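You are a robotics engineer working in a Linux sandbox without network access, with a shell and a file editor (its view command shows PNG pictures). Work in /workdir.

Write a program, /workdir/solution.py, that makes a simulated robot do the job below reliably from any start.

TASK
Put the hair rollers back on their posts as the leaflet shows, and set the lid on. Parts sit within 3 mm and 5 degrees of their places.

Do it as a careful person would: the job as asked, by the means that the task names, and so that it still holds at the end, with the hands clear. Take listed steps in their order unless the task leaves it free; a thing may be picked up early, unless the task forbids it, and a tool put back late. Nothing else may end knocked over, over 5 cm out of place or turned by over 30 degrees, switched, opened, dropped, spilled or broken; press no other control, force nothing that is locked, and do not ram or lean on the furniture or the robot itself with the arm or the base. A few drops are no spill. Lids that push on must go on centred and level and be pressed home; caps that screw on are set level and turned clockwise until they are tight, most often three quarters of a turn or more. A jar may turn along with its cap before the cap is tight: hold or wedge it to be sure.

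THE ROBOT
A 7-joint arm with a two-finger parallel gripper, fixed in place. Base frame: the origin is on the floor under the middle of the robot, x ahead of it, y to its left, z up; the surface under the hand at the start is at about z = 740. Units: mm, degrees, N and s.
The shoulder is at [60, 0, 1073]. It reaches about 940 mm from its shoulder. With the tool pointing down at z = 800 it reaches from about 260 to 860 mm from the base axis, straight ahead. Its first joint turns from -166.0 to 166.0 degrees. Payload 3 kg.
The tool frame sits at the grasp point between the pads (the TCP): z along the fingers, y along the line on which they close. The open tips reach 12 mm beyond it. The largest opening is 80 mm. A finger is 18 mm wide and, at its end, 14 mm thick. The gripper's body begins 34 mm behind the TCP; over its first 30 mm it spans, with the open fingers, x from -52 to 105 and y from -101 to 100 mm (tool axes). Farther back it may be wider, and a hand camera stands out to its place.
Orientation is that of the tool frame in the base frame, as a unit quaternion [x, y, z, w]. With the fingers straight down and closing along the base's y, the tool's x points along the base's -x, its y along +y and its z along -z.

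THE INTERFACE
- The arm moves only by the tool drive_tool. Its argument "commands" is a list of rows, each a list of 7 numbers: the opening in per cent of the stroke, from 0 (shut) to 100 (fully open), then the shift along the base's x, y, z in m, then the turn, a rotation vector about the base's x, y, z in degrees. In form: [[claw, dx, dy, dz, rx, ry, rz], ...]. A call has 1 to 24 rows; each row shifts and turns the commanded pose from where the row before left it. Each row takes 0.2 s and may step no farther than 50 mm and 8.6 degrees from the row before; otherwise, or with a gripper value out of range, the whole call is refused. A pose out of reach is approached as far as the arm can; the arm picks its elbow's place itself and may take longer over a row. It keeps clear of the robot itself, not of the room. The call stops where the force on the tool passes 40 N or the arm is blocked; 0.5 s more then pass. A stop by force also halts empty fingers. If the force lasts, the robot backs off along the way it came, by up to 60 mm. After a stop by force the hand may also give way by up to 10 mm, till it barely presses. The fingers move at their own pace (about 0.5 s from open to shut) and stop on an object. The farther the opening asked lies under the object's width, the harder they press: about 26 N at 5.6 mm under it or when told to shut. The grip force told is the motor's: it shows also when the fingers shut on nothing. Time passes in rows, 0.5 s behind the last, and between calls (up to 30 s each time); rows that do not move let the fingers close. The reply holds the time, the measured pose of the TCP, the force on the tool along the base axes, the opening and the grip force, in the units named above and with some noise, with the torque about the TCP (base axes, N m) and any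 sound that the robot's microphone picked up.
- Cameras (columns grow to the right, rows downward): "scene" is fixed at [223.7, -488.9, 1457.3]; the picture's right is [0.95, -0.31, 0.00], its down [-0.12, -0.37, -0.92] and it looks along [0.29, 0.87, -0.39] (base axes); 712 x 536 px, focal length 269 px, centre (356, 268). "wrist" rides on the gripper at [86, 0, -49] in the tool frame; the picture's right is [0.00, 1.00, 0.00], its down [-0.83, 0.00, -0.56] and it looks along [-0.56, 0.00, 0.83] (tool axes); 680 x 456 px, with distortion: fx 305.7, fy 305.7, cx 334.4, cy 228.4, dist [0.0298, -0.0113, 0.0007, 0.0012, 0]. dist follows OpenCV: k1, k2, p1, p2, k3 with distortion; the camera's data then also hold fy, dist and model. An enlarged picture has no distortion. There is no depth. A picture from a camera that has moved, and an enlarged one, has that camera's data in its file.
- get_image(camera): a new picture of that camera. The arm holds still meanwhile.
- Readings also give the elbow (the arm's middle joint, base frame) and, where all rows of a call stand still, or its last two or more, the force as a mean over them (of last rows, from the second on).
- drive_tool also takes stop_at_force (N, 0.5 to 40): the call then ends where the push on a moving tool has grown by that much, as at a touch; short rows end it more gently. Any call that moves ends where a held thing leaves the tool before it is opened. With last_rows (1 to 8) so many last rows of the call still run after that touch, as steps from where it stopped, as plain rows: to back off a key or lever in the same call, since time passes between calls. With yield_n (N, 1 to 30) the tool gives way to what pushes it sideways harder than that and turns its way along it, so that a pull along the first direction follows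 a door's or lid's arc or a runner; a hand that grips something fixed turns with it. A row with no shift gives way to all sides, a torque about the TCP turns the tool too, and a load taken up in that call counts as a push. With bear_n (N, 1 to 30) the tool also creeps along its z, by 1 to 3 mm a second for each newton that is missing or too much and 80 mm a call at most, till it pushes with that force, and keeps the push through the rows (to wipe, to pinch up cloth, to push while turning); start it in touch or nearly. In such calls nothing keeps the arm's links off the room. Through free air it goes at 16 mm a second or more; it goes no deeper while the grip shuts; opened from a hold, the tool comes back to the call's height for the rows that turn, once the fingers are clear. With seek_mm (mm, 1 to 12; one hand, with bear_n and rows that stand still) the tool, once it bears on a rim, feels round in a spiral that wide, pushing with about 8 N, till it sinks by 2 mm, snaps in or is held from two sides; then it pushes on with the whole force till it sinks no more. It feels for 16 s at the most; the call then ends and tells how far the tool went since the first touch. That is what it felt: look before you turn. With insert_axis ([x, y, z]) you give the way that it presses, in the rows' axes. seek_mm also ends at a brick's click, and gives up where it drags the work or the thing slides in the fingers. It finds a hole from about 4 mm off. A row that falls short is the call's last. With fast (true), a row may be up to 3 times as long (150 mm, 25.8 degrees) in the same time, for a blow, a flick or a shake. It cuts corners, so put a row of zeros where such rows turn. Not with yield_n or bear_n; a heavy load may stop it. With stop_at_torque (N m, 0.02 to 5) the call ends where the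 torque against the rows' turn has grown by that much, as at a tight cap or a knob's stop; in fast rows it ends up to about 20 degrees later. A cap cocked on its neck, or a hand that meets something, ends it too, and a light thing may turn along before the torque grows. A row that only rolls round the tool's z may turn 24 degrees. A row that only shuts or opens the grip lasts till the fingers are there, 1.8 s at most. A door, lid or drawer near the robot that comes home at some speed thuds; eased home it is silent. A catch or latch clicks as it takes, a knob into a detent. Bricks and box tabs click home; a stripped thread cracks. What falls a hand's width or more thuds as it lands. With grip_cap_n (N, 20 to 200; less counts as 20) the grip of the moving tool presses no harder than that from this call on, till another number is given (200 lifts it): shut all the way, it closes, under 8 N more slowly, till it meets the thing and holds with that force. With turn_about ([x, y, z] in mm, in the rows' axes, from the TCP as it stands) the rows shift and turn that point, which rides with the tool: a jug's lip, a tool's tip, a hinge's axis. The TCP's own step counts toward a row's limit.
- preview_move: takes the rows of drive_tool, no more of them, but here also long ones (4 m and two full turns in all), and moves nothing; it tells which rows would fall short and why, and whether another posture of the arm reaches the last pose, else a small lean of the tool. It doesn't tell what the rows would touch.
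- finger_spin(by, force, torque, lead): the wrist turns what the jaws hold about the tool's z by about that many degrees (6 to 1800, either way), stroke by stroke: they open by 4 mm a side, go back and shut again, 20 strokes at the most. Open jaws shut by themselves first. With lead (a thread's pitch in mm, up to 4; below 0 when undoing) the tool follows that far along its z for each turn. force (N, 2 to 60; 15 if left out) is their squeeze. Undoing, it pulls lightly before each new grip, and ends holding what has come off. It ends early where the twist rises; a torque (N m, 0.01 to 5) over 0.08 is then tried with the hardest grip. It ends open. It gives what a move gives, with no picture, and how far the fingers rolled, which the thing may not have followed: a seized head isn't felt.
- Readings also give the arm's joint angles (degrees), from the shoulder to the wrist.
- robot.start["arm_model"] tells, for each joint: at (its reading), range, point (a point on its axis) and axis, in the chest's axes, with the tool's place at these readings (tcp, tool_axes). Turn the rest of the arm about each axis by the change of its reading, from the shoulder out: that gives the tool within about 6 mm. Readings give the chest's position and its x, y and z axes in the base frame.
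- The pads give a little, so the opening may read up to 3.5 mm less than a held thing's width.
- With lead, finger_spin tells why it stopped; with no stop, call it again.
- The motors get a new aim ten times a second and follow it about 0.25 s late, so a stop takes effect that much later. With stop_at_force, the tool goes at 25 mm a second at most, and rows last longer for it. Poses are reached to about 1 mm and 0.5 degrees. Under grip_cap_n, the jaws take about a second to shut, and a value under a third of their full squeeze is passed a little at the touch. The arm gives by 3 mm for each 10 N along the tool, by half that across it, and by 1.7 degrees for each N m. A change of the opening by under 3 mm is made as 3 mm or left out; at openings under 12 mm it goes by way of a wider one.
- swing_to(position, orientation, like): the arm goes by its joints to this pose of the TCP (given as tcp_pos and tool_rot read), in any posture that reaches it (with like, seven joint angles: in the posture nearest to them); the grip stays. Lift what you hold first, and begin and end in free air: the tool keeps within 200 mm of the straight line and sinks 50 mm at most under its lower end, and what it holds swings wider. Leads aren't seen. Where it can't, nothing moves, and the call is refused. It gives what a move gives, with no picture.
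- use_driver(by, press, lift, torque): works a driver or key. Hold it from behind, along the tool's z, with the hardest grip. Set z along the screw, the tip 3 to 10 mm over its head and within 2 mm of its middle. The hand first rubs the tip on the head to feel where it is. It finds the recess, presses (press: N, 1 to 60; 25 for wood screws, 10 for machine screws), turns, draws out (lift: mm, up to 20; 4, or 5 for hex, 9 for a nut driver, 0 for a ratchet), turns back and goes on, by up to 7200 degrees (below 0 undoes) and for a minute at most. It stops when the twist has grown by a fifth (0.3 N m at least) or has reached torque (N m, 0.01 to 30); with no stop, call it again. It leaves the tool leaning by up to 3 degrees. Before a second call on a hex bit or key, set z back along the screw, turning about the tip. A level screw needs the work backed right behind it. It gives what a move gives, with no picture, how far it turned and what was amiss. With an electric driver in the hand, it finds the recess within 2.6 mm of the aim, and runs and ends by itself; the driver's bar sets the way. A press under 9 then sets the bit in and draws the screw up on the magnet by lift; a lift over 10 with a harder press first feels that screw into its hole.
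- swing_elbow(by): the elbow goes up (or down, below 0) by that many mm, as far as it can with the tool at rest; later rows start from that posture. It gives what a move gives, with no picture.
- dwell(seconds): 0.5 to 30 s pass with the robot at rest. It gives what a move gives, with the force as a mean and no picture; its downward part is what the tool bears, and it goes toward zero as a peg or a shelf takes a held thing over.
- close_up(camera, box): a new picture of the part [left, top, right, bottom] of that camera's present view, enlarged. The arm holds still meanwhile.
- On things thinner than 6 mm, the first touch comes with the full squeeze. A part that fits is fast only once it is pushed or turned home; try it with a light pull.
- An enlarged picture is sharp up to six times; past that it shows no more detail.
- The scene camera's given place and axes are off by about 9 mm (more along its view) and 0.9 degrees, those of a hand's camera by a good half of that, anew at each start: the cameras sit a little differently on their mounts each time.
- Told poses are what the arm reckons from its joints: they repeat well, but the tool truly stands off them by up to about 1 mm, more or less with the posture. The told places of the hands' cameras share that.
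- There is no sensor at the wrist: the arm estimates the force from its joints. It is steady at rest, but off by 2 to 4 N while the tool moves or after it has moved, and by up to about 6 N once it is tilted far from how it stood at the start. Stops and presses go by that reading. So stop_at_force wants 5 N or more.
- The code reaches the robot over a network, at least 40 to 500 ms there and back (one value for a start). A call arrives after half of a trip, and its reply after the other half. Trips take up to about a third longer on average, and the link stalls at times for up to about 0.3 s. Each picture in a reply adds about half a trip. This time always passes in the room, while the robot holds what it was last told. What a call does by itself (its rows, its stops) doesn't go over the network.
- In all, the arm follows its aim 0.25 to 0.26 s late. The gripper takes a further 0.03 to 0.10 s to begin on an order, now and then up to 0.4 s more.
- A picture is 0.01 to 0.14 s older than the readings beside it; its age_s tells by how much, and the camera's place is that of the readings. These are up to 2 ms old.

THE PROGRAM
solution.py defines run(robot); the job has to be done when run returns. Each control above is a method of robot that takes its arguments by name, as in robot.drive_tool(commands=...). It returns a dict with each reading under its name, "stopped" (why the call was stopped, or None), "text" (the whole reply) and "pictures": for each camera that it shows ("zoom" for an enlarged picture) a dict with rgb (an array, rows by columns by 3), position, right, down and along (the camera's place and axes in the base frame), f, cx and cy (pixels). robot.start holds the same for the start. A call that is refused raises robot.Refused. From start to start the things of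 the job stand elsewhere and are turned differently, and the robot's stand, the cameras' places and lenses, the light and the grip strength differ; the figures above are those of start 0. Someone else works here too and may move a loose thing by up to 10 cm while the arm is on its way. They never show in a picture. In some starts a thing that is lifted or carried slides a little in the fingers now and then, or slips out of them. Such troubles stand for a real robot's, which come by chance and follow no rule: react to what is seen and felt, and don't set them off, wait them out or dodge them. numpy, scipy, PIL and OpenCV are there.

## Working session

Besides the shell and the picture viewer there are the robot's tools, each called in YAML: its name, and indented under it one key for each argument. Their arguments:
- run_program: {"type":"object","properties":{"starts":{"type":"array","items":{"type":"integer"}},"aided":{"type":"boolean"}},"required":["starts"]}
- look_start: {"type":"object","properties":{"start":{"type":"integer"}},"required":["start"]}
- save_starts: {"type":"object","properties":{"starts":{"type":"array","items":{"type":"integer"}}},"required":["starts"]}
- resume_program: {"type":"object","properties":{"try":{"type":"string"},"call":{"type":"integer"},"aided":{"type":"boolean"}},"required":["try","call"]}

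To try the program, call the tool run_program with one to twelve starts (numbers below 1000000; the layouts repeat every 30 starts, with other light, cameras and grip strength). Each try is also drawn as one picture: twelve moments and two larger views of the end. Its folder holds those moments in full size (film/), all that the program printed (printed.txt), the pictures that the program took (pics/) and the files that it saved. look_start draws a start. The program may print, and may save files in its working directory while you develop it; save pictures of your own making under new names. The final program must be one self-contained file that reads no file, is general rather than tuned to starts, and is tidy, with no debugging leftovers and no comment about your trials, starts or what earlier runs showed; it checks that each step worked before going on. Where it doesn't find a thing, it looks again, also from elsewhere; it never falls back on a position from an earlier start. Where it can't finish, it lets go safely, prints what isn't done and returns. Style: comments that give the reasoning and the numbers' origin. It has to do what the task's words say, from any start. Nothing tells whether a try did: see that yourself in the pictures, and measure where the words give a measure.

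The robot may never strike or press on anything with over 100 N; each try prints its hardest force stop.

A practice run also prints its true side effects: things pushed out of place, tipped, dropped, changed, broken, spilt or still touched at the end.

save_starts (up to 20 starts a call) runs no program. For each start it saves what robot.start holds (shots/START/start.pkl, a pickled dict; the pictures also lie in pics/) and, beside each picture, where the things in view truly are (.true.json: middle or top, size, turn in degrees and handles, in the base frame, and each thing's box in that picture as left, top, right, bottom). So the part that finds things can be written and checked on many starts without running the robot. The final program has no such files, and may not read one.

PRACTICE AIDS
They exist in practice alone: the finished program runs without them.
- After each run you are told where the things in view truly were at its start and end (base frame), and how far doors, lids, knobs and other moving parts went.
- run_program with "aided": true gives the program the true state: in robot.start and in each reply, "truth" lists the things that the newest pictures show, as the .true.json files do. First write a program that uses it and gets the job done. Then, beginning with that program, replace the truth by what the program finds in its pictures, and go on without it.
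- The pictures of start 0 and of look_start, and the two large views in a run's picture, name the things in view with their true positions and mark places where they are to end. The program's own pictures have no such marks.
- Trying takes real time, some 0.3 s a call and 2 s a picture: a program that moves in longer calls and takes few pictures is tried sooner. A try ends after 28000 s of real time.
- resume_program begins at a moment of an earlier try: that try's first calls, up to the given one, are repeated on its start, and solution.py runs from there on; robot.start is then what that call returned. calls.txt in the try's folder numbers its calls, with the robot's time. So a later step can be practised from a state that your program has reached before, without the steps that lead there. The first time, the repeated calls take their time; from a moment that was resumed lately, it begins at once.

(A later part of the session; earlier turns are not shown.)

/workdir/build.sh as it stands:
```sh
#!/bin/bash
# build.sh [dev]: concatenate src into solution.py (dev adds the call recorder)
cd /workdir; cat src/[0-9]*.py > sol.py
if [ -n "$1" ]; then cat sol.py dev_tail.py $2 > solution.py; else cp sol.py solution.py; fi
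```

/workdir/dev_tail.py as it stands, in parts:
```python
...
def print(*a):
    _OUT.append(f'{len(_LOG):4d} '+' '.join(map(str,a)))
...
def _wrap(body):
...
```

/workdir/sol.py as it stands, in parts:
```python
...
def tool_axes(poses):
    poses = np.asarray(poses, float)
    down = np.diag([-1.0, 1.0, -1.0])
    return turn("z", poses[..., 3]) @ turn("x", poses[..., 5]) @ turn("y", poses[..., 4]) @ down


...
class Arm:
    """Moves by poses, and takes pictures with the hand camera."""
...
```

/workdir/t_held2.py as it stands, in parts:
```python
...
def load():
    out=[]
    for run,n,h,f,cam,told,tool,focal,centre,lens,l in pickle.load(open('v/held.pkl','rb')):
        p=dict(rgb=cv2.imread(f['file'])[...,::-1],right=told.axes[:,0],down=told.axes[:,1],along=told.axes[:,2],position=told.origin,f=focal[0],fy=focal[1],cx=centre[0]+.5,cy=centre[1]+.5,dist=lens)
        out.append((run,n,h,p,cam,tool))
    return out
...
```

```bash
cd /workdir; cat src/80_survey.py src/10_parts.py
```

```text
# ---------------------------------------------------------------------------------
# Getting about and finding things
# ---------------------------------------------------------------------------------

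# Heights over the table at which a carried part clears the seated rollers by 28 or 18 mm.
CARRY_HEIGHT = DECK_HEIGHT + 2 * ROLLER_LENGTH - GRIP_DEPTH + 28    # of the TCP, with a roller
LID_CARRY_HEIGHT = DECK_HEIGHT + ROLLER_LENGTH + 18                 # of the lid's lower edge
# Looks over the table as (x, y, yaw, slant, distance) from the heater's site. They cover it from
# the front edge to the leaflet, and from all sides, which is what the calibration needs.
ROUND_OF_LOOKS = ((0, -10, 0, 15, 270), (-130, -200, -10, 15, 290), (20, -240, -70, 25, 280),
                  (170, -240, -10, 20, 270), (40, -200, 70, 25, 290), (90, -110, 150, 15, 270))
# More looks, at the places where only a roller that was dropped or moved gets to.
WIDER_LOOKS = ((-220, 0, 0, 15, 300), (-220, 230, 10, 15, 300), (60, 240, 20, 25, 300), (150, 60, 0, 15, 260),
               (-230, -380, -20, 15, 300), (280, -300, -20, 35, 320), (20, -440, -40, 20, 330))
# Looks for the lid as (x, y, yaw), and at one thing from several sides as (yaw, slant).
LID_LOOKS = ((-70, 240, 0), (60, 240, 40), (0, 0, 0), (-190, 200, 70), (-200, -50, 0), (60, -250, 0), (0, 260, 90))
CLOSE_LOOKS = ((0, 10), (-55, 38), (55, 38), (0, 45), (120, 25))


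class Survey:
    """Keeps the bench's model true to the pictures."""

    def __init__(self, robot):
        self.robot, self.arm = robot, Arm(robot)
        self.bench = None
        self.held = None        # the roller in the fingers, in the tool frame
        self.held_lid = None    # likewise the lid's frame

    def travel(self, goal):
        height, load = CARRY_HEIGHT, None
        if self.held:
            load = roller_balls(self.held)
        if self.held_lid:
            load = lid_balls(self.held_lid)
            height = LID_CARRY_HEIGHT - (load[:, :3] @ tool_axes(self.arm.pose)[2]).min()
        width = max(self.arm.width, self.arm.claw * STROKE / 100)
        try:
            self.arm.move(route(self.bench, self.arm.pose, goal, height, width, load), 40.0 if load is None else 30.0)
        except Setback:
            if self.arm.tangled:
                self.bench.snags.append(goal)
            raise

    def look_at(self, target, yaws, slant, distance):
        """A view of the target from about there, or None if the hand can't get there."""
        for farther in (0, 40, -30):
            pose = viewpoint(self.bench, target, yaws, slant, distance + farther)
            if pose is not None:
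                self.travel(pose)
                return self.arm.look()
        return None

    def heater_guesses(self):
        """Where the heater seems to be: in the first pictures, then in a sweep of the hand round the robot."""
        pictures = self.robot.start["pictures"]
        yield spot_heater(View(pictures["scene"], Camera()), (250, 250), 650, least=0.25)
        view = self.arm.view(pictures["wrist"])
        yield spot_heater(view, view.frame.origin, 550, least=0.42)
        for bearing in (30, 65, 100, -5, -40):
            self.arm.move([lookout(bearing)])
            view = self.arm.look()
            yield spot_heater(view, view.frame.origin, 550, least=0.42)

    def find_heater(self):
        for guess in self.heater_guesses():
            if guess is None:
                continue
            away = guess.axes[:, 0] @ (guess.origin - SHOULDER) > 0
            self.bench = Bench(Frame.level(guess.origin, guess.yaw + 180 * (not away)))
            view = self.look_at(guess.outer(UP * DECK_HEIGHT), self.bench.site.yaw, 25, 330)
            if view is None:
                continue
            self.arm.camera.balance(view.rgb)
            starts = filter(None, (guess, spot_heater(view, guess.origin, 120, least=0.2)))
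            fits = [fit_heater(start, [view], (12, 8, 5, 3), height_give=5) for start in starts]
            heater, found = max(fits, key=lambda fit: fit[1])
            if found > 0.5:
                yaw = self.bench.site.yaw + wrap(heater.yaw - self.bench.site.yaw, 180)
                self.bench = Bench(Frame.level([*heater.origin[:2], TABLE_GUESS], yaw))
                return
        raise Setback("the heater is not to be seen")

    def refit_heater(self, views):
        """The heater is loose too: fit it where it was, and if that fits poorly search round about."""
        bench = self.bench

        def fit(guess):
            yaw = bench.heater.yaw + wrap(guess.yaw - bench.heater.yaw, 180)
            return fit_heater(Frame.level([*guess.origin[:2], bench.table], yaw), views, (8, 5, 3, 2))

        heater, found = fit(bench.heater)
        if found < 0.6:
            # Seated rollers hide much of the rim, so a faint match is worth a fit.
            guesses = filter(None, (spot_heater(view, bench.heater.origin, 130, least=0.15) for view in views))
            heater, found = max([(heater, found), *map(fit, guesses)], key=lambda option: option[1])
        print("  refit", bench.heater.inner(heater.origin).round(1), round(heater.yaw - bench.heater.yaw, 1), round(found, 2))
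        if found < 0.45:
            raise Setback("the heater's edge does not fit the pictures")
        bench.heater = heater

    def look_over_heater(self):
        """Two views of the whole deck, to which the heater's place is fitted afresh."""
        bench = self.bench
        views = [self.look_at(bench.heater.outer(DECK_HEIGHT * UP), bench.site.yaw + yaw, slant, 290)
                 for yaw, slant in ((0, 10), (70, 20))]
        views = list(filter(None, views))
        self.refit_heater(views)
        return views

    def find_leaflet(self):
        bench = self.bench
        for aside, distance in ((0, 450), (-100, 400), (80, 500)):
            view = self.look_at(bench.site.outer([LEAFLET_NEAR_X, aside, 50]), bench.site.yaw, 50, distance)
            bench.leaflet = view and find_leaflet(view, bench)
            if bench.leaflet:
                return view

    def look_round(self, looks, shift=(0, 0)):
        site = self.bench.site
        views = [self.look_at(site.outer([x + shift[0], y + shift[1], 40]), site.yaw + yaw, slant, distance)
                 for x, y, yaw, slant, distance in looks]
        return [view for view in views if view]

    def set_up(self):
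        """Find the heater, leaflet, lid and rollers, and calibrate the camera on the way."""
        self.find_heater()
        bench, camera = self.bench, self.arm.camera
        leaflet_view = self.find_leaflet()
        views = []
        for shift in ((0, 0), (-50, 40)):
            views += self.look_round(ROUND_OF_LOOKS, shift)
            calibrate(camera, views, bench)
            dots, miss = calibrate(camera, views, bench)      # once more, as the dots are now found better
            if miss < 0.6:
                break
        else:
            raise Setback("the camera could not be calibrated")
        over_table = dots[:, 2] - ROLLER_LENGTH
        table = np.median(np.where(over_table > bench.table + DECK_HEIGHT / 2, over_table - DECK_HEIGHT, over_table))
        bench.site.origin[2] = table
        self.refit_heater(views)
        bench.site = bench.heater
        # The leaflet shows the thick posts at the back; the right way round fits better by about 5.
        flipped = bench.site @ Frame.level((0, 0, 0), 180)
        if posts_fit(flipped, views) > posts_fit(bench.site, views) + 1.5:
            bench.heater = flipped
        print("posts", [posts_fit(bench.site @ Frame.level((0, 0, 0), flip), views).round(1) for flip in (0, 180)], bench.site.origin.round(1), camera.error.round(2), miss)
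        if leaflet_view:
            bench.leaflet = find_leaflet(leaflet_view, bench) or bench.leaflet
        self.take_stock(views)
        bench.lid = next(self.lid_sightings(), None)

    def look_again(self):
        """Take stock from the usual round of looks, and from a wider one if a roller is missing."""
        bench, views = self.bench, []
        before = bench.loose
        bench.lid = next(self.lid_sightings(), bench.lid)
        for looks in (ROUND_OF_LOOKS, WIDER_LOOKS):
            views += self.look_round(looks)
            self.refit_heater(views)
            self.take_stock(views)
            # Only what stands where it stood is taken on trust: a roller that fell may lean or be perched.
            doubtful = [roller for roller in bench.loose if not (roller.upright and same_roller(roller, before))]
            bench.loose = [roller for roller in bench.loose if roller not in doubtful]
            for roller in doubtful:
                self.examine(roller.size, roller.middle)
            for size in filter(bench.missing, SIZES):
                lost = [old.middle for old in before if old.size is size and not same_roller(old, bench.loose)]
                for place in lost + stray_places(views, size, bench):
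                    if bench.missing(size) > 0:
                        print("  stray", size.name, place.round())
                        self.examine(size, place)
            print("  stock", sorted(bench.filled), [(r.size.name[0], r.middle.round().tolist(), r.axis.round(1).tolist(), r.top_known) for r in bench.loose if r.examined], len(bench.loose))
            if all(bench.missing(size) <= 0 for size in SIZES):
                break

    def close_looks(self, target):
        """Ever longer lists of views of a point from several sides, three at least."""
        views = []
        for yaw, slant in CLOSE_LOOKS:
            view = self.look_at(target, heading(target - SHOULDER) + yaw, slant, 200)
            if view:
                views.append(view)
                if len(views) >= 3:
                    yield views

    def examine(self, size, near):
        """Add the roller of that size near a point to the loose ones, with its pose and which end has the dot."""
        for views in self.close_looks(near):
            roller = fit_anyhow(views, size, self.bench, near)
            if roller:
                break
        else:
            return
        roller.examined = True
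        self.bench.loose.append(roller)
        self.read_ends(views)
        for out in sorted((roller.axis, -roller.axis), key=UP.dot, reverse=True):
            if not roller.top_known and out[2] > -0.25:
                face = roller.middle + out * ROLLER_LENGTH / 2
                view = self.look_at(face, heading(-out), np.clip(angle_between(out, UP), 10, 45), 190)
                self.read_ends([view] if view else [])

    def take_stock(self, views):
        """List the loose rollers afresh from several views."""
        bench = self.bench
        bench.filled = {number for number, seat in enumerate(seats(bench.heater))
                        if any(is_seated(view, seat) for view in views)
                        or number in bench.filled and not any(is_empty(view, seat) for view in views)}
        sightings = [(view, roller) for view in views for roller in rollers_in(view, bench)]
        # Dots are surer than outlines, and near sightings surer than far ones.
        sightings.sort(key=lambda s: (not s[1].top_known, np.linalg.norm(s[1].middle - s[0].frame.origin)))
        bench.loose = []
        for _, roller in sightings:
            if not any(in_each_other(roller, other) for other in bench.loose) and not denied(views, roller, bench):
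                bench.loose.append(roller)
        self.read_ends(views)

    def update(self, view):
        """Bring the list of loose rollers up to date with one more picture."""
        bench = self.bench
        kept = [old for old in bench.loose if not denied([view], old, bench)]
        hidden = [old for old in kept if old.examined or not in_sight(view, old.rims(), old, bench).all()]
        seen = rollers_in(view, bench, hidden)
        for new in seen:
            old = same_roller(new, kept)
            if old and old.top_known and not new.top_known:
                new.axis, new.top_known = new.axis * np.sign(new.axis @ old.axis), True
        bench.loose = seen + [old for old in kept if not any(in_each_other(old, new) for new in seen)]
        self.read_ends([view])

    def read_ends(self, views):
        for roller in self.bench.loose:
            votes = 0 if roller.top_known else sum(end_mark(view, roller) for view in views)
            if votes:
                roller.axis, roller.top_known = np.sign(votes) * roller.axis, True

    def lid_sightings(self):
        """Look for the lid, first where it was last, and yield each place where it seems to be."""
        bench = self.bench
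        looks = [(bench.site.outer([x, y, 0]), yaw) for x, y, yaw in LID_LOOKS]
        if bench.lid:
            looks = [(bench.lid.origin, 0), (bench.lid.origin, 60)] + looks
        for place, yaw in looks:
            view = self.look_at(place + HANDLE_LEVEL * UP, bench.site.yaw + yaw, 25, 290)
            lid = view and spot_lid(view, bench)
            if lid:
                yield lid

    def measure_lid(self):
        bench, last = self.bench, self.bench.lid
        for sighting in self.lid_sightings():
            bench.lid = sighting
            for views in self.close_looks(sighting.outer(HANDLE_LEVEL * UP)):
                lid = measure_lid(views, bench)
                if lid:
                    bench.lid = lid
                    return
            bench.lid = last
        raise Setback("the lid is not to be seen")


"""Put the hair rollers on their posts as the leaflet shows, and set the lid on.

The leaflet's order is: four large rollers on the back row, four medium ones on the
middle row, five small ones on the front row, then the lid. A roller goes on with
its hole down and its red dot up.

The program finds the heater, calibrates the hand camera on the rollers' dots and then
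repeats one loop: look, choose a grasp that is in reach and clear of everything, look
again, grip, measure the part in the fingers, place it, and check the result. A roller
that lies is first stood up on a free patch of the table.

Units are mm, degrees and N, in the base frame unless another is named.
"""
from copy import copy
from dataclasses import dataclass

import cv2
import numpy as np
from scipy.ndimage import gaussian_filter, gaussian_filter1d, maximum_filter
from scipy.optimize import least_squares
from scipy.spatial.transform import Rotation

# ---------------------------------------------------------------------------------
# The parts. Their sizes are triangulated from enlarged hand-camera pictures.
# The heater's frame has its origin on the table under the heater's middle, x towards
# the row of thick posts and y along the rows.
# ---------------------------------------------------------------------------------


@dataclass(frozen=True)
class Size:
    name: str
    radius: float       # of the cap and the foot; the ribbed body is RIB_DEPTH thinner
    hue: float          # degrees, after white balance
    post_radius: float
    row_x: float        # where its posts stand in the heater's frame
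    row_y: tuple


SIZES = (   # in the leaflet's order
    Size("large", 18.3, 271, 9, 51, (84, 28, -28, -84)),
    Size("medium", 15.3, 342, 7, -2, (84, 28, -28, -84)),
    Size("small", 12.5, 178, 5, -50, (90, 45, 0, -45, -90)),
)
ROLLER_COUNT = sum(len(size.row_y) for size in SIZES)
ROLLER_LENGTH = 62.0
CAP_LENGTH, RIB_DEPTH = 10.0, 1.0
DOT_RADIUS = 3.1
HEATER_HALF = np.array([93.0, 125.0])   # the cream body
DECK_HALF = np.array([84.2, 116.3])     # the dark plate on it, round which the lid sits
RIM_HEIGHT, DECK_HEIGHT, POST_HEIGHT = 34.5, 41.0, 89.0     # over the table
POST_TAPER = 2.0                        # a post's flat tip is this much thinner
LID_HALF = np.array([120.5, 88.5])      # x along its handle
LID_HEIGHT = 77.0
HANDLE_HALF = np.array([30.2, 10.0, 11.0])
HANDLE_ROUNDING = 4.5
HANDLE_LEVEL = 86.0                     # of its middle, over the lid's lower edge
TABLE_GUESS = 740.0                     # from the task; measured again in the calibration

UP = np.array([0.0, 0.0, 1.0])


class Setback(Exception):
    """A step did not work; the job looks again and goes on from what it finds."""


def unit(v):
    return v / np.linalg.norm(v, axis=-1, keepdims=True)


def turn(axis, degrees):
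    """Rotation matrices about a named axis, for one angle or an array of them."""
    vector = np.multiply.outer(np.radians(degrees), np.eye(3)["xyz".index(axis)])
    return Rotation.from_rotvec(vector).as_matrix()


def heading(v):
    return np.degrees(np.arctan2(v[..., 1], v[..., 0]))


def wrap(degrees, period=360):
    return (degrees + period / 2) % period - period / 2


def angle_between(a, b):
    return np.degrees(np.arccos(np.clip(np.sum(a * b, -1), -1, 1)))


def lattice(*values):
    """Every combination of the given values, one to a row."""
    return np.stack(np.meshgrid(*values, indexing="ij"), -1).reshape(-1, len(values)).astype(float)


def ring(radius, count=24):
    angle = np.linspace(0, 2 * np.pi, count, endpoint=False)
    return radius * np.column_stack([np.cos(angle), np.sin(angle), 0 * angle])


def drum(radius, length, rings=2):
    """Rings of points on an upright cylinder round the origin."""
    return np.vstack([ring(radius, 16) + z * UP for z in np.linspace(-length / 2, length / 2, rings)])


@dataclass
class Frame:
    origin: np.ndarray
    axes: np.ndarray    # as columns

    @staticmethod
    def level(origin, yaw):
        return Frame(np.array(origin, float), turn("z", yaw))

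    @property
    def yaw(self):
        return heading(self.axes[:, 0])

    def outer(self, points):
        """Points of this frame in the frame around it."""
        return self.origin + np.asarray(points, float) @ self.axes.T

    def inner(self, points):
        return (np.asarray(points, float) - self.origin) @ self.axes

    def __matmul__(self, other):
        return Frame(self.outer(other.origin), self.axes @ other.axes)

    def inverse(self):
        return Frame(-self.origin @ self.axes, self.axes.T)

    def raised(self, by):
        """Shifted along its own z."""
        return Frame(self.outer(by * UP), self.axes)

    def nudged(self, step):
        """Shifted by step[:3] and turned by step[3:], both in its own axes."""
        return self @ Frame(step[:3], Rotation.from_rotvec(step[3:], degrees=True).as_matrix())


@dataclass(eq=False)
class Roller:
    size: Size
    middle: np.ndarray
    axis: np.ndarray            # from the hole to the dot
    top_known: bool = True      # an outline alone leaves open which end is which
    examined: bool = False      # measured from several sides, with nothing assumed about how it rests

    @property
    def top(self):
        return self.middle + self.axis * ROLLER_LENGTH / 2

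    @property
    def foot(self):
        return self.middle - self.axis * ROLLER_LENGTH / 2

    @property
    def upright(self):
        return self.top_known and self.axis[2] > 0.99

    @property
    def lying(self):
        return abs(self.axis[2]) < 0.7

    def frame(self):
        """At its middle, with z along the axis and, if it lies, x level."""
        x = unit(np.cross(UP if self.lying else [0, 1, 0], self.axis))
        return Frame(self.middle, np.column_stack([x, np.cross(self.axis, x), self.axis]))

    def moved(self, frame):
        return Roller(self.size, frame.outer(self.middle), frame.axes @ self.axis, self.top_known)

    def rims(self, grow=0.0):
        """Points round its two ends."""
        return self.frame().outer(drum(self.size.radius + grow, ROLLER_LENGTH + 2 * grow))


def posts(heater):
    """Each post as a rod: (middle, axis, radius, length)."""
    return [(heater.outer([size.row_x, y, POST_HEIGHT / 2]), UP, size.post_radius, POST_HEIGHT)
            for size in SIZES for y in size.row_y]


def seats(heater):
    """The rollers as they are to end up, in the leaflet's order."""
    height = DECK_HEIGHT + ROLLER_LENGTH / 2
    return [Roller(size, heater.outer([size.row_x, y, height]), UP) for size in SIZES for y in size.row_y]
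```

```bash
cd /workdir; cat jt.py calls.py dev_drop.py dev_tail.py dev_untangle.py; ls runs | tail -12; ls; cat t_joint*.py | head -120
```

```text
import sys,pickle,numpy as np
from scipy.spatial.transform import Rotation as R
st,log=pickle.load(open(f'runs/{sys.argv[1]}/log.pkl','rb'))
for n in range(int(sys.argv[2]),int(sys.argv[3])+1):
    nm,k,o=log[n-1]
    if 'tcp_pos' not in o: continue
    e=R.from_matrix(R.from_quat(o['tool_rot']).as_matrix()@np.diag([-1,1,-1])).as_euler('ZXY',degrees=True)
    c=np.array(k.get('commands',[[0]*7]))
    print(n,nm[:5],len(c),np.round(o['tcp_pos']).astype(int),e[[0,2,1]].round().astype(int),'J',np.round(o['joint angles']).astype(int),'F',np.round(o['force']).astype(int),[l[:150] for l in o['text'].split('\n') if 'short' in l or 'stopped' in l or 'limit' in l])
import sys,replay,numpy as np
np.set_printoptions(suppress=True,linewidth=170)
st,log=replay.load(sys.argv[1])
for n in range(int(sys.argv[2]),int(sys.argv[3])+1):
    nm,k,o=log[n-1]
    if nm=='drive_tool':
        C=np.array(k['commands']); print(n,len(C),'claw',C[0,0].round(),'sum',(C[:,1:4].sum(0)*1000).round(1),{a:b for a,b in k.items() if a!='commands'},'t',o['time'],o['tcp_pos'],'F',o['force'],'w',o['gripper_width'],o['grasp_force'],(o['stopped'] or '')[:150])
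    else: print(n,nm,[p['file'].split('/')[-1] for p in o['pictures'].values()])
class _DropJob(Job):
    """practice probe: lets go of a roller over the heater now and then, to exercise the recovery"""
    def mount(self, number):
        if not hasattr(self,'todo'):
            self.rng=np.random.default_rng(int(abs(self.robot.start['pictures']['scene']['position'][0])*1000))
            self.todo={int(self.rng.integers(0,4)),int(self.rng.integers(4,8)),int(self.rng.integers(8,13))}
        if number in self.todo:
            self.todo.discard(number); b=self.bench
            p=b.heater.outer([self.rng.uniform(-110,90),self.rng.uniform(-140,130),CARRY_HEIGHT])
            self.travel(np.r_[p,wound_yaws(p,[b.site.yaw+30])[0],0,0]); self.arm.open_to(80); self.held=None
            raise Setback(f'PROBE drop {number} at {b.heater.inner(p).round()}')
        super().mount(number)
    def check_seats(self):
        super().check_seats(); self.closed=True
def _probe(robot):
    np.set_printoptions(suppress=True)
    job=_DropJob(robot); job.set_up(); job.work(); job.withdraw(); job.report()
run=_wrap(_probe)


# ---- dev recorder
import pickle as _pk, traceback as _tb, builtins as _bi, time as _tm
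_LOG=[]; _OUT=[]
def print(*a):
    _OUT.append(f'{len(_LOG):4d} '+' '.join(map(str,a)))
class _Rec:
    def __init__(s, robot):
        s.r=robot; s.start=robot.start; s.Refused=robot.Refused; s.log=_LOG
    def __getattr__(s, name):
        f=getattr(s.r,name)
        def call(**kw):
            if len(_LOG)>_MAX_CALLS: raise RuntimeError('dev call limit')
            out=f(**kw); o=dict(out); o['pictures']={c:{k:v for k,v in p.items() if k!='rgb'} for c,p in out.get('pictures',{}).items()}
            s.log.append((name,kw,o))
            if out.get('stopped') and 'as much as was asked' not in out['stopped']: print(f'   [stopped: {out["stopped"][:90]}]')
            if 'sound' in out['text']: print('   [',[l for l in out['text'].split('\n') if 'sound' in l],']')
            return out
        return call
_MAX_CALLS=1000
def _wrap(body):
    def run(robot):
        rec=_Rec(robot); t=_tm.time()
        try: body(rec)
        except Exception: _OUT.append(_tb.format_exc()); _bi.print(_tb.format_exc()[-300:])
        finally:
            st=dict(robot.start); st['pictures']={c:{k:v for k,v in p.items() if k!='rgb'} for c,p in st.get('pictures',{}).items()}
            _pk.dump((st,rec.log),open('log.pkl','wb')); open('out.txt','w').write('\n'.join(_OUT)+'\n')
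            _bi.print(round(_tm.time()-t),'s;',' | '.join(l[:70] for l in _OUT if 'Setback' in l or l[5:6].isupper()))
    return run
if 'run' in globals(): run=_wrap(run)
def _probe(robot):
    np.set_printoptions(suppress=True)
    robot.start=dict(robot.start)
    if 'wrist' not in robot.start.get('pictures',{}):
        robot.start['pictures']=robot.get_image(camera='wrist')['pictures']
    arm=Arm(robot); arm.claw=robot.start['gripper_width']/0.8
    _bi.print(arm.pose.round(), arm.joints)
    arm.untangle()
    _bi.print(arm.pose.round(), arm.joints)
    arm.move([np.r_[500,300,1000,30,0,0]])
    _bi.print(arm.pose.round(), arm.joints)
run=_wrap(_probe)
029_start140
030_start140
031_start140
032_start140
033_start101
033_start104
033_start107
033_start108
033_start111
033_start113
033_start119
033_start122
ba.py
build.sh
calls.py
dev_drop.py
dev_liddrop.py
dev_probe.py
dev_survey.py
dev_tail.py
dev_untangle.py
ed.py
geo.py
jt.py
m1.py
m2.py
m3.py
m4.py
m5.py
mont.py
pics
replay.py
runs
sheet.py
shots
slips.py
sol.py
solution.py
src
start0
t_a.py
t_col.py
t_fh.py
t_handle.py
t_handle2.py
t_heat.py
t_held.py
t_held2.py
t_held3.py
t_held4.py
t_joint.py
t_joint2.py
t_lean.py
t_lean2.py
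t_lidcol.py
t_mount.py
t_over.py
t_plan.py
t_post.py
t_rep.py
t_spot.py
t_tmp.py
truths.py
v
import glob,pickle,numpy as np
from sol import *
np.set_printoptions(suppress=True,linewidth=170)
D=[]
for f in sorted(glob.glob('runs/0[12][92]*/log.pkl')):
    st,log=pickle.load(open(f,'rb'))
    if not log or len(log[0])!=3: continue
    a=Arm.__new__(Arm)
    for n,(nm,k,o) in enumerate(log,1):
        if 'joint angles' in o:
            a.note(o); D.append([*a.pose,*a.joints,'out of reach' in o['text'],int(f.split('start')[1].split('/')[0]),n])
D=np.array(D); pickle.dump(D,open('v/joints.pkl','wb'))
print([j['range'] for j in st['arm_model']['joints']] if 'joints' in st['arm_model'] else str(st['arm_model'])[:600])
sp,sa,w,fa=posture(D[:,:6]); span=UPPER_ARM+FOREARM-sp
J=D[:,6:13]
for lo in range(180,420,20):
    m=(span>=lo)&(span<lo+20)
    if m.any(): print(lo,m.sum(),'j4',J[m,3].min().round(),J[m,3].max().round(),'j6',J[m,5].min().round(),J[m,5].max().round(),'j3',np.abs(J[m,2]).max().round(),'short',int(D[m,13].sum()))
m=D[:,13]>0
for d,s,a in list(zip(D[m],span[m],sa[m]))[:14]: print(d[14:],d[:6].round(),d[6:13].round(),s.round(),a.round())
print(m.sum(),len(D))
import pickle,numpy as np
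from sol import *
np.set_printoptions(suppress=True,linewidth=170)
D=pickle.load(open('v/joints.pkl','rb')); J=D[:,6:13]
sp,sa,w,fa=posture(D[:,:6]); span=UPPER_ARM+FOREARM-sp
al=tool_axes(D[:,:6])[...,2]; side=unit(np.cross(UP,w-SHOULDER)); d=np.cross(side,fa)
j5=np.degrees(np.arctan2(np.sum(al*side,1),np.sum(al*d,1))); bend=angle_between(fa,al)
for lo in range(0,180,15):
    m=(np.abs(j5)>=lo)&(np.abs(j5)<lo+15)
    if m.any(): print(lo,m.sum(),'|j5| pct',np.percentile(np.abs(J[m,4]),[5,50,95,100]).round(),'bend',np.percentile(bend[m],[0,50]).round(),'j6',np.percentile(J[m,5],[0,50]).round(), 'span',span[m].min().round())
m=(np.abs(J[:,4])>95)&(D[:,14]!=122)
for d,a,b,s in list(zip(D[m],j5[m],bend[m],span[m]))[::max(1,m.sum()//10)]: print(d[14:],d[:6].round(),d[6:13].round(),a.round(),b.round(),s.round())
print(np.percentile(J[:,1],[0,1,50,99,100]), np.percentile(J[:,6],[0,1,50,99,100]))
```

```bash
cd /workdir; python jt.py 033_start108 412 432; python jt.py 033_start107 280 298; python - <<'E'
import pickle
s=pickle.load(open('shots/0/start.pkl','rb'))
import pprint
pprint.pprint(s['arm_model'])
E
```

```text
412 drive 12 [736 112 757] [-81  41   0] J [ 5 56 -6 82 53 63 48] F [ 2 -2  1] []
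413 drive 5 [736 113 757] [-80  41   0] J [ 5 56 -6 82 53 63 48] F [ 2 -2  1] []
414 drive 5 [736 112 788] [-80  41   0] J [ 6 52 -6 84 52 64 49] F [ 1 -2  0] []
415 drive 6 [736 112 924] [-81  41   0] J [ 6 39 -8 87 48 72 57] F [ 1 -1  0] []
417 drive 24 [772  62 897] [-30 -49   0] J [ 54  51 -54 112 -21  -1  76] F [-1 -1  2] []
418 drive 19 [770  61 816] [-30 -49   0] J [ 52  62 -52 109 -16  -7  80] F [0 0 2] []
420 drive 24 [652  83 924] [ 59 -45   0] J [ -43   49   48   94 -164  -33   95] F [ 0 -1  0] []
421 drive 3 [652  83 924] [ 59 -45   0] J [ -43   49   48   94 -164  -33   95] F [ 0 -1  0] ['out of reach, approached as far as the arm can: row 1 (row 1: joint 5, 6 at its end (1 is at the shoulder); short by 31.0 mm and 1.0 degrees)']
422 drive 2 [652  83 924] [ 59 -45   0] J [ -43   49   48   94 -164  -33   95] F [ 0 -1  0] []
423 drive 4 [650  84 935] [ 59 -45   0] J [ -44   48   48   95 -163  -33   95] F [ 1 -1 -1] ['out of reach, approached as far as the arm can: row 1 (row 1: joint 5, 6 at its end (1 is at the shoulder); short by 24.0 mm and 0.0 degrees)']
424 drive 2 [650  84 935] [ 59 -46   0] J [ -44   48   48   95 -163  -33   95] F [ 1 -1 -1] []
425 drive 4 [650  85 947] [ 58 -46  -1] J [ -44   46   48   96 -162  -33   96] F [ 1 -1  0] ['out of reach, approached as far as the arm can: row 1 (row 1: joint 5, 6 at its end (1 is at the shoulder); short by 21.0 mm and 0.0 degrees)']
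426 drive 2 [650  85 946] [ 58 -46  -1] J [ -44   46   48   96 -162  -33   96] F [ 1 -1  0] []
427 drive 3 [649  85 956] [ 58 -46  -1] J [ -45   45   49   96 -161  -33   95] F [ 2 -1  1] ['out of reach, approached as far as the arm can: row 1 (row 1: joint 5, 6 at its end (1 is at the shoulder); short by 29.0 mm and 0.0 degrees)']
428 drive 2 [649  85 956] [ 58 -46  -1] J [ -45   45   49   96 -161  -33   95] F [ 2 -1  0] []
429 drive 3 [648  86 968] [ 58 -46  -1] J [ -46   44   52   97 -164  -33   99] F [ 2 -1  0] ['out of reach, approached as far as the arm can: row 1 (row 1: joint 5, 6 at its end (1 is at the shoulder); short by 25.0 mm and 1.0 degrees)']
430 drive 2 [648  86 968] [ 58 -46  -1] J [ -46   44   52   97 -164  -33   99] F [ 2 -1  0] []
431 drive 3 [647  87 977] [ 58 -47  -2] J [ -47   43   52   97 -163  -33   98] F [ 1 -1  0] ['out of reach, approached as far as the arm can: row 1 (row 1: joint 5, 6 at its end (1 is at the shoulder); short by 22.0 mm and 0.0 degrees)']
432 drive 2 [647  87 977] [ 58 -47  -2] J [ -47   43   52   97 -163  -33   98] F [ 1 -1  0] []
280 drive 5 [-38 404 790] [-158   45    0] J [119  21  -3 142 -70  48 -23] F [ 1 -4  1] []
281 drive 6 [-38 404 926] [-158   45    0] J [117  -2   1 148 -57  57 -42] F [-2 -3  2] []
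283 drive 21 [-167  386  898] [180 -44   0] J [ 122    2  -11  149   80   42 -137] F [ 0 -2  3] []
284 drive 19 [-168  384  817] [180 -45   0] J [ 126   16  -14  145   94   44 -153] F [-1 -3  1] []
286 drive 8 [-167  384  793] [180 -45   0] J [ 127   21  -15  143   96   46 -156] F [ 1 -2  2] ["stopped in row 8: the force on the tool changed by as much as was asked; the commanded pose now lies on the row's line, as far along as the tool got"]
287 drive 2 [-167  384  793] [180 -45   0] J [ 127   21  -15  143   96   46 -156] F [ 1 -2  2] []
288 drive 7 [-167  384  857] [180 -45   0] J [ 127    9  -15  148   87   43 -145] F [ 1 -2  1] []
290 drive 20 [-169  384  925] [157 -27   0] J [128  -6  -4 155  61  16 -90] F [ 0 -3  1] ["out of reach, approached as far as the arm can: row 9 (row 9: the arm would meet the robot's body; short by 0.0 mm and 5.0 degrees)"]
291 drive 2 [-169  384  925] [157 -27   0] J [128  -6  -4 154  61  16 -90] F [ 0 -3  1] []
292 drive 4 [-169  385  948] [157 -27   0] J [152 -12 -31 157  41  15 -75] F [ 0 -3  1] ["out of reach, approached as far as the arm can: row 1 (row 1: the arm would meet the robot's body; short by 11.0 mm and 0.0 degrees)"]
293 drive 2 [-169  385  948] [157 -27   0] J [152 -12 -31 157  41  15 -75] F [ 0 -3  2] []
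294 drive 3 [-169  385  948] [157 -27   0] J [152 -12 -31 157  41  15 -75] F [ 0 -3  1] ["out of reach, approached as far as the arm can: row 1 (row 1: the arm would meet the robot's body; short by 38.0 mm and 0.0 degrees)"]
295 drive 2 [-169  385  948] [157 -27   0] J [152 -12 -31 157  41  15 -75] F [ 0 -3  2] []
296 drive 3 [-169  385  948] [157 -27   0] J [152 -12 -31 157  41  15 -75] F [ 0 -3  1] ["out of reach, approached as far as the arm can: row 1 (row 1: the arm would meet the robot's body; short by 38.0 mm and 0.0 degrees)"]
297 drive 2 [-169  385  948] [157 -27   0] J [152 -12 -31 157  41  15 -75] F [ 0 -3  1] []
298 drive 3 [-169  385  948] [157 -27   0] J [152 -12 -31 157  41  15 -75] F [ 0 -3  1] ["out of reach, approached as far as the arm can: row 1 (row 1: the arm would meet the robot's body; short by 38.0 mm and 0.0 degrees)"]
{'at': [55.85, -3.73, 0.89, 125.49, 0.19, 58.32, 56.64],
 'axis': [[0.0, 0.0, 1.0],
          [-0.8275, 0.5614, 0.0],
          [-0.0365, -0.0538, 0.9979],
          [-0.8361, 0.5485, -0.001],
          [0.4668, 0.7107, -0.5263],
          [-0.8352, 0.55, 0.0019],
          [-0.0023, 0.0, -1.0]],
 'point': [[60.0, 0.0, 0.0],
           [60.0, 0.0, 0.0],
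           [48.5, -17.0, 315.3],
           [93.6, 51.8, 320.7],
           [296.6, 361.1, 188.8],
           [296.6, 361.1, 188.8],
           [344.8, 434.6, 81.6]],
 'range': [[-164.0, 164.0],
           [-99.0, 99.0],
           [-164.0, 164.0],
           [6.0, 174.0],
           [-164.0, 164.0],
           [-33.0, 179.0],
           [-209.0, 119.0]],
 'slides': [False, False, False, False, False, False, False],
 'tcp': [344.6, 434.6, -18.4],
 'tool_axes': [[-1.0, 0.0001, 0.0023],
               [0.0001, 1.0, -0.0001],
               [-0.0023, 0.0, -1.0]]}
```

```bash
cd /workdir; cat > dev_prev.py <<'E'
def _rows(poses):
    poses=np.array(poses); axes=tool_axes(poses)
    turns=[Rotation.from_matrix(b@a.T).as_rotvec(degrees=True) for a,b in zip(axes,axes[1:])]
    return [[100.0,*map(float,np.r_[s/1000,t])] for s,t in zip(np.diff(poses[:,:3],axis=0),turns)]
def _probe(robot):
    np.set_printoptions(suppress=True)
    robot.start=dict(robot.start)
    if 'wrist' not in robot.start.get('pictures',{}):
        robot.start['pictures']=robot.get_image(camera='wrist')['pictures']
    arm=Arm(robot); arm.claw=robot.start['gripper_width']/0.8
    _bi.print(arm.pose.round(), arm.joints)
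    p=arm.pose
    for goal in ([-169,385,925,121,0,0],[-220,470,925,121,0,0]):
      for ways in ([np.r_[p[:2],925,p[3:]],goal],[np.r_[p[:2],925,p[3:]],np.r_[goal[:3],p[3:]],goal]):
        poses=[p]
        for g in ways: poses+=list(np.linspace(poses[-1],np.array(g,float),5)[1:])
        t=_tm.time(); r=robot.preview_move(commands=_rows(poses))
        _bi.print(round(_tm.time()-t,2),{k:v for k,v in r.items() if k!='pictures'})
run=_wrap(_probe)
E
./build.sh dev dev_prev.py; ls runs/033_start107 runs/033_start107/film; grep -n "^28[6-9]\|^ *28[6-9]" runs/033_start107/calls.txt | cut -c1-150
```

```text
runs/033_start107:
calls.txt
film
film.png
log.pkl
out.txt
pics
printed.txt
solution.py

runs/033_start107/film:
00_0s.png
01_50s.png
02_81s.png
03_111s.png
04_142s.png
05_182s.png
06_235s.png
07_294s.png
08_374s.png
09_467s.png
10_581s.png
11_685s.png
286:286 662.8 s drive_tool
287:287 664.0 s drive_tool
288:288 666.0 s drive_tool
289:289 666.1 s get_image
```

resume_program:
  try: "033_start107"
  call: 288

```text
start 107: the program ran to its end; ended at 667 s after 5 calls; force stops 0; side effects: none; picture: runs/034_start107/film.png
truly, at the start (base frame, mm): large hair roller middle [227.0, 457.0, 771.0], turned -154.0 degrees; large hair roller middle [365.0, 441.0, 771.0], turned -145.0 degrees; large hair roller middle [253.0, 666.0, 771.0], turned 168.0 degrees; large hair roller middle [323.0, 781.0, 771.0], turned -158.0 degrees; medium hair roller middle [250.0, 548.0, 771.0], turned -148.0 degrees; medium hair roller middle [427.0, 654.0, 771.0], turned -172.0 degrees; medium hair roller middle [156.0, 799.0, 771.0], turned -163.0 degrees; medium hair roller middle [403.0, 761.0, 755.0], turned -173.0 degrees; small hair roller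 middle [328.0, 573.0, 771.0], turned 142.0 degrees; small hair roller middle [135.0, 478.0, 771.0], turned 170.0 degrees; small hair roller middle [400.0, 502.0, 771.0], turned 168.0 degrees; small hair roller middle [317.0, 665.0, 771.0], turned -145.0 degrees; small hair roller middle [290.0, 721.0, 752.0], turned 81.0 degrees; clear lid middle [-185.0, 633.0, 789.0], turned 80.0 degrees; screw collar middle [470.0, 524.0, 748.0], turned 180.0 degrees; white pump middle [480.0, 618.0, 812.0], turned 180.0 degrees
truly, at the end (base frame, mm): large hair roller middle [98.0, 686.0, 812.0], turned -94.0 degrees; large hair roller middle [-14.0, 686.0, 812.0], turned -108.0 degrees; large hair roller middle [-170.0, 384.0, 771.0], turned 162.0 degrees; large hair roller middle [42.0, 687.0, 812.0], turned -82.0 degrees; medium hair roller middle [250.0, 548.0, 771.0], turned -148.0 degrees; medium hair roller middle [427.0, 654.0, 771.0], turned -172.0 degrees; medium hair roller middle [156.0, 799.0, 771.0], turned -163.0 degrees; medium hair roller middle [403.0, 761.0, 755.0], turned -173.0 degrees; small hair roller middle [328.0, 573.0, 771.0], turned 142.0 degrees; small hair roller middle [135.0, 478.0, 771.0], turned 170.0 degrees; small hair roller middle [400.0, 502.0, 771.0], turned 168.0 degrees; small hair roller middle [317.0, 665.0, 771.0], turned -145.0 degrees; small hair roller middle [290.0, 721.0, 752.0], turned 81.0 degrees; clear lid middle [-185.0, 633.0, 789.0], turned 80.0 degrees; roller heater middle [70.0, 635.0, 784.0], turned 0.0 degrees
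[-167.  384.  857.  180.  -45.    0.] [126.6, 8.9, -15.0, 147.6, 86.9, 43.1, -145.1]
0.25 {'stopped': None, 'text': "would fall short: row 6, 7, 8 (row 6: the arm would meet the robot's body; short by 0.0 mm and 8.0 degrees; another posture of the arm reaches the last pose)", 'would fall short': "row 6, 7, 8 (row 6: the arm would meet the robot's body; short by 0.0 mm and 8.0 degrees; another posture of the arm reaches the last pose)"}
0.24 {'stopped': None, 'text': "would fall short: row 10, 11, 12 (row 10: the arm would meet the robot's body; short by 0.0 mm and 8.0 degrees; another posture of the arm reaches the last pose)", 'would fall short': "row 10, 11, 12 (row 10: the arm would meet the robot's body; short by 0.0 mm and 8.0 degrees; another posture of the arm reaches the last pose)"}
0.19 {'stopped': None, 'text': 'every row is in reach', 'every row is in reach': ''}
0.25 {'stopped': None, 'text': 'every row is in reach', 'every row is in reach': ''}
2 s;
```

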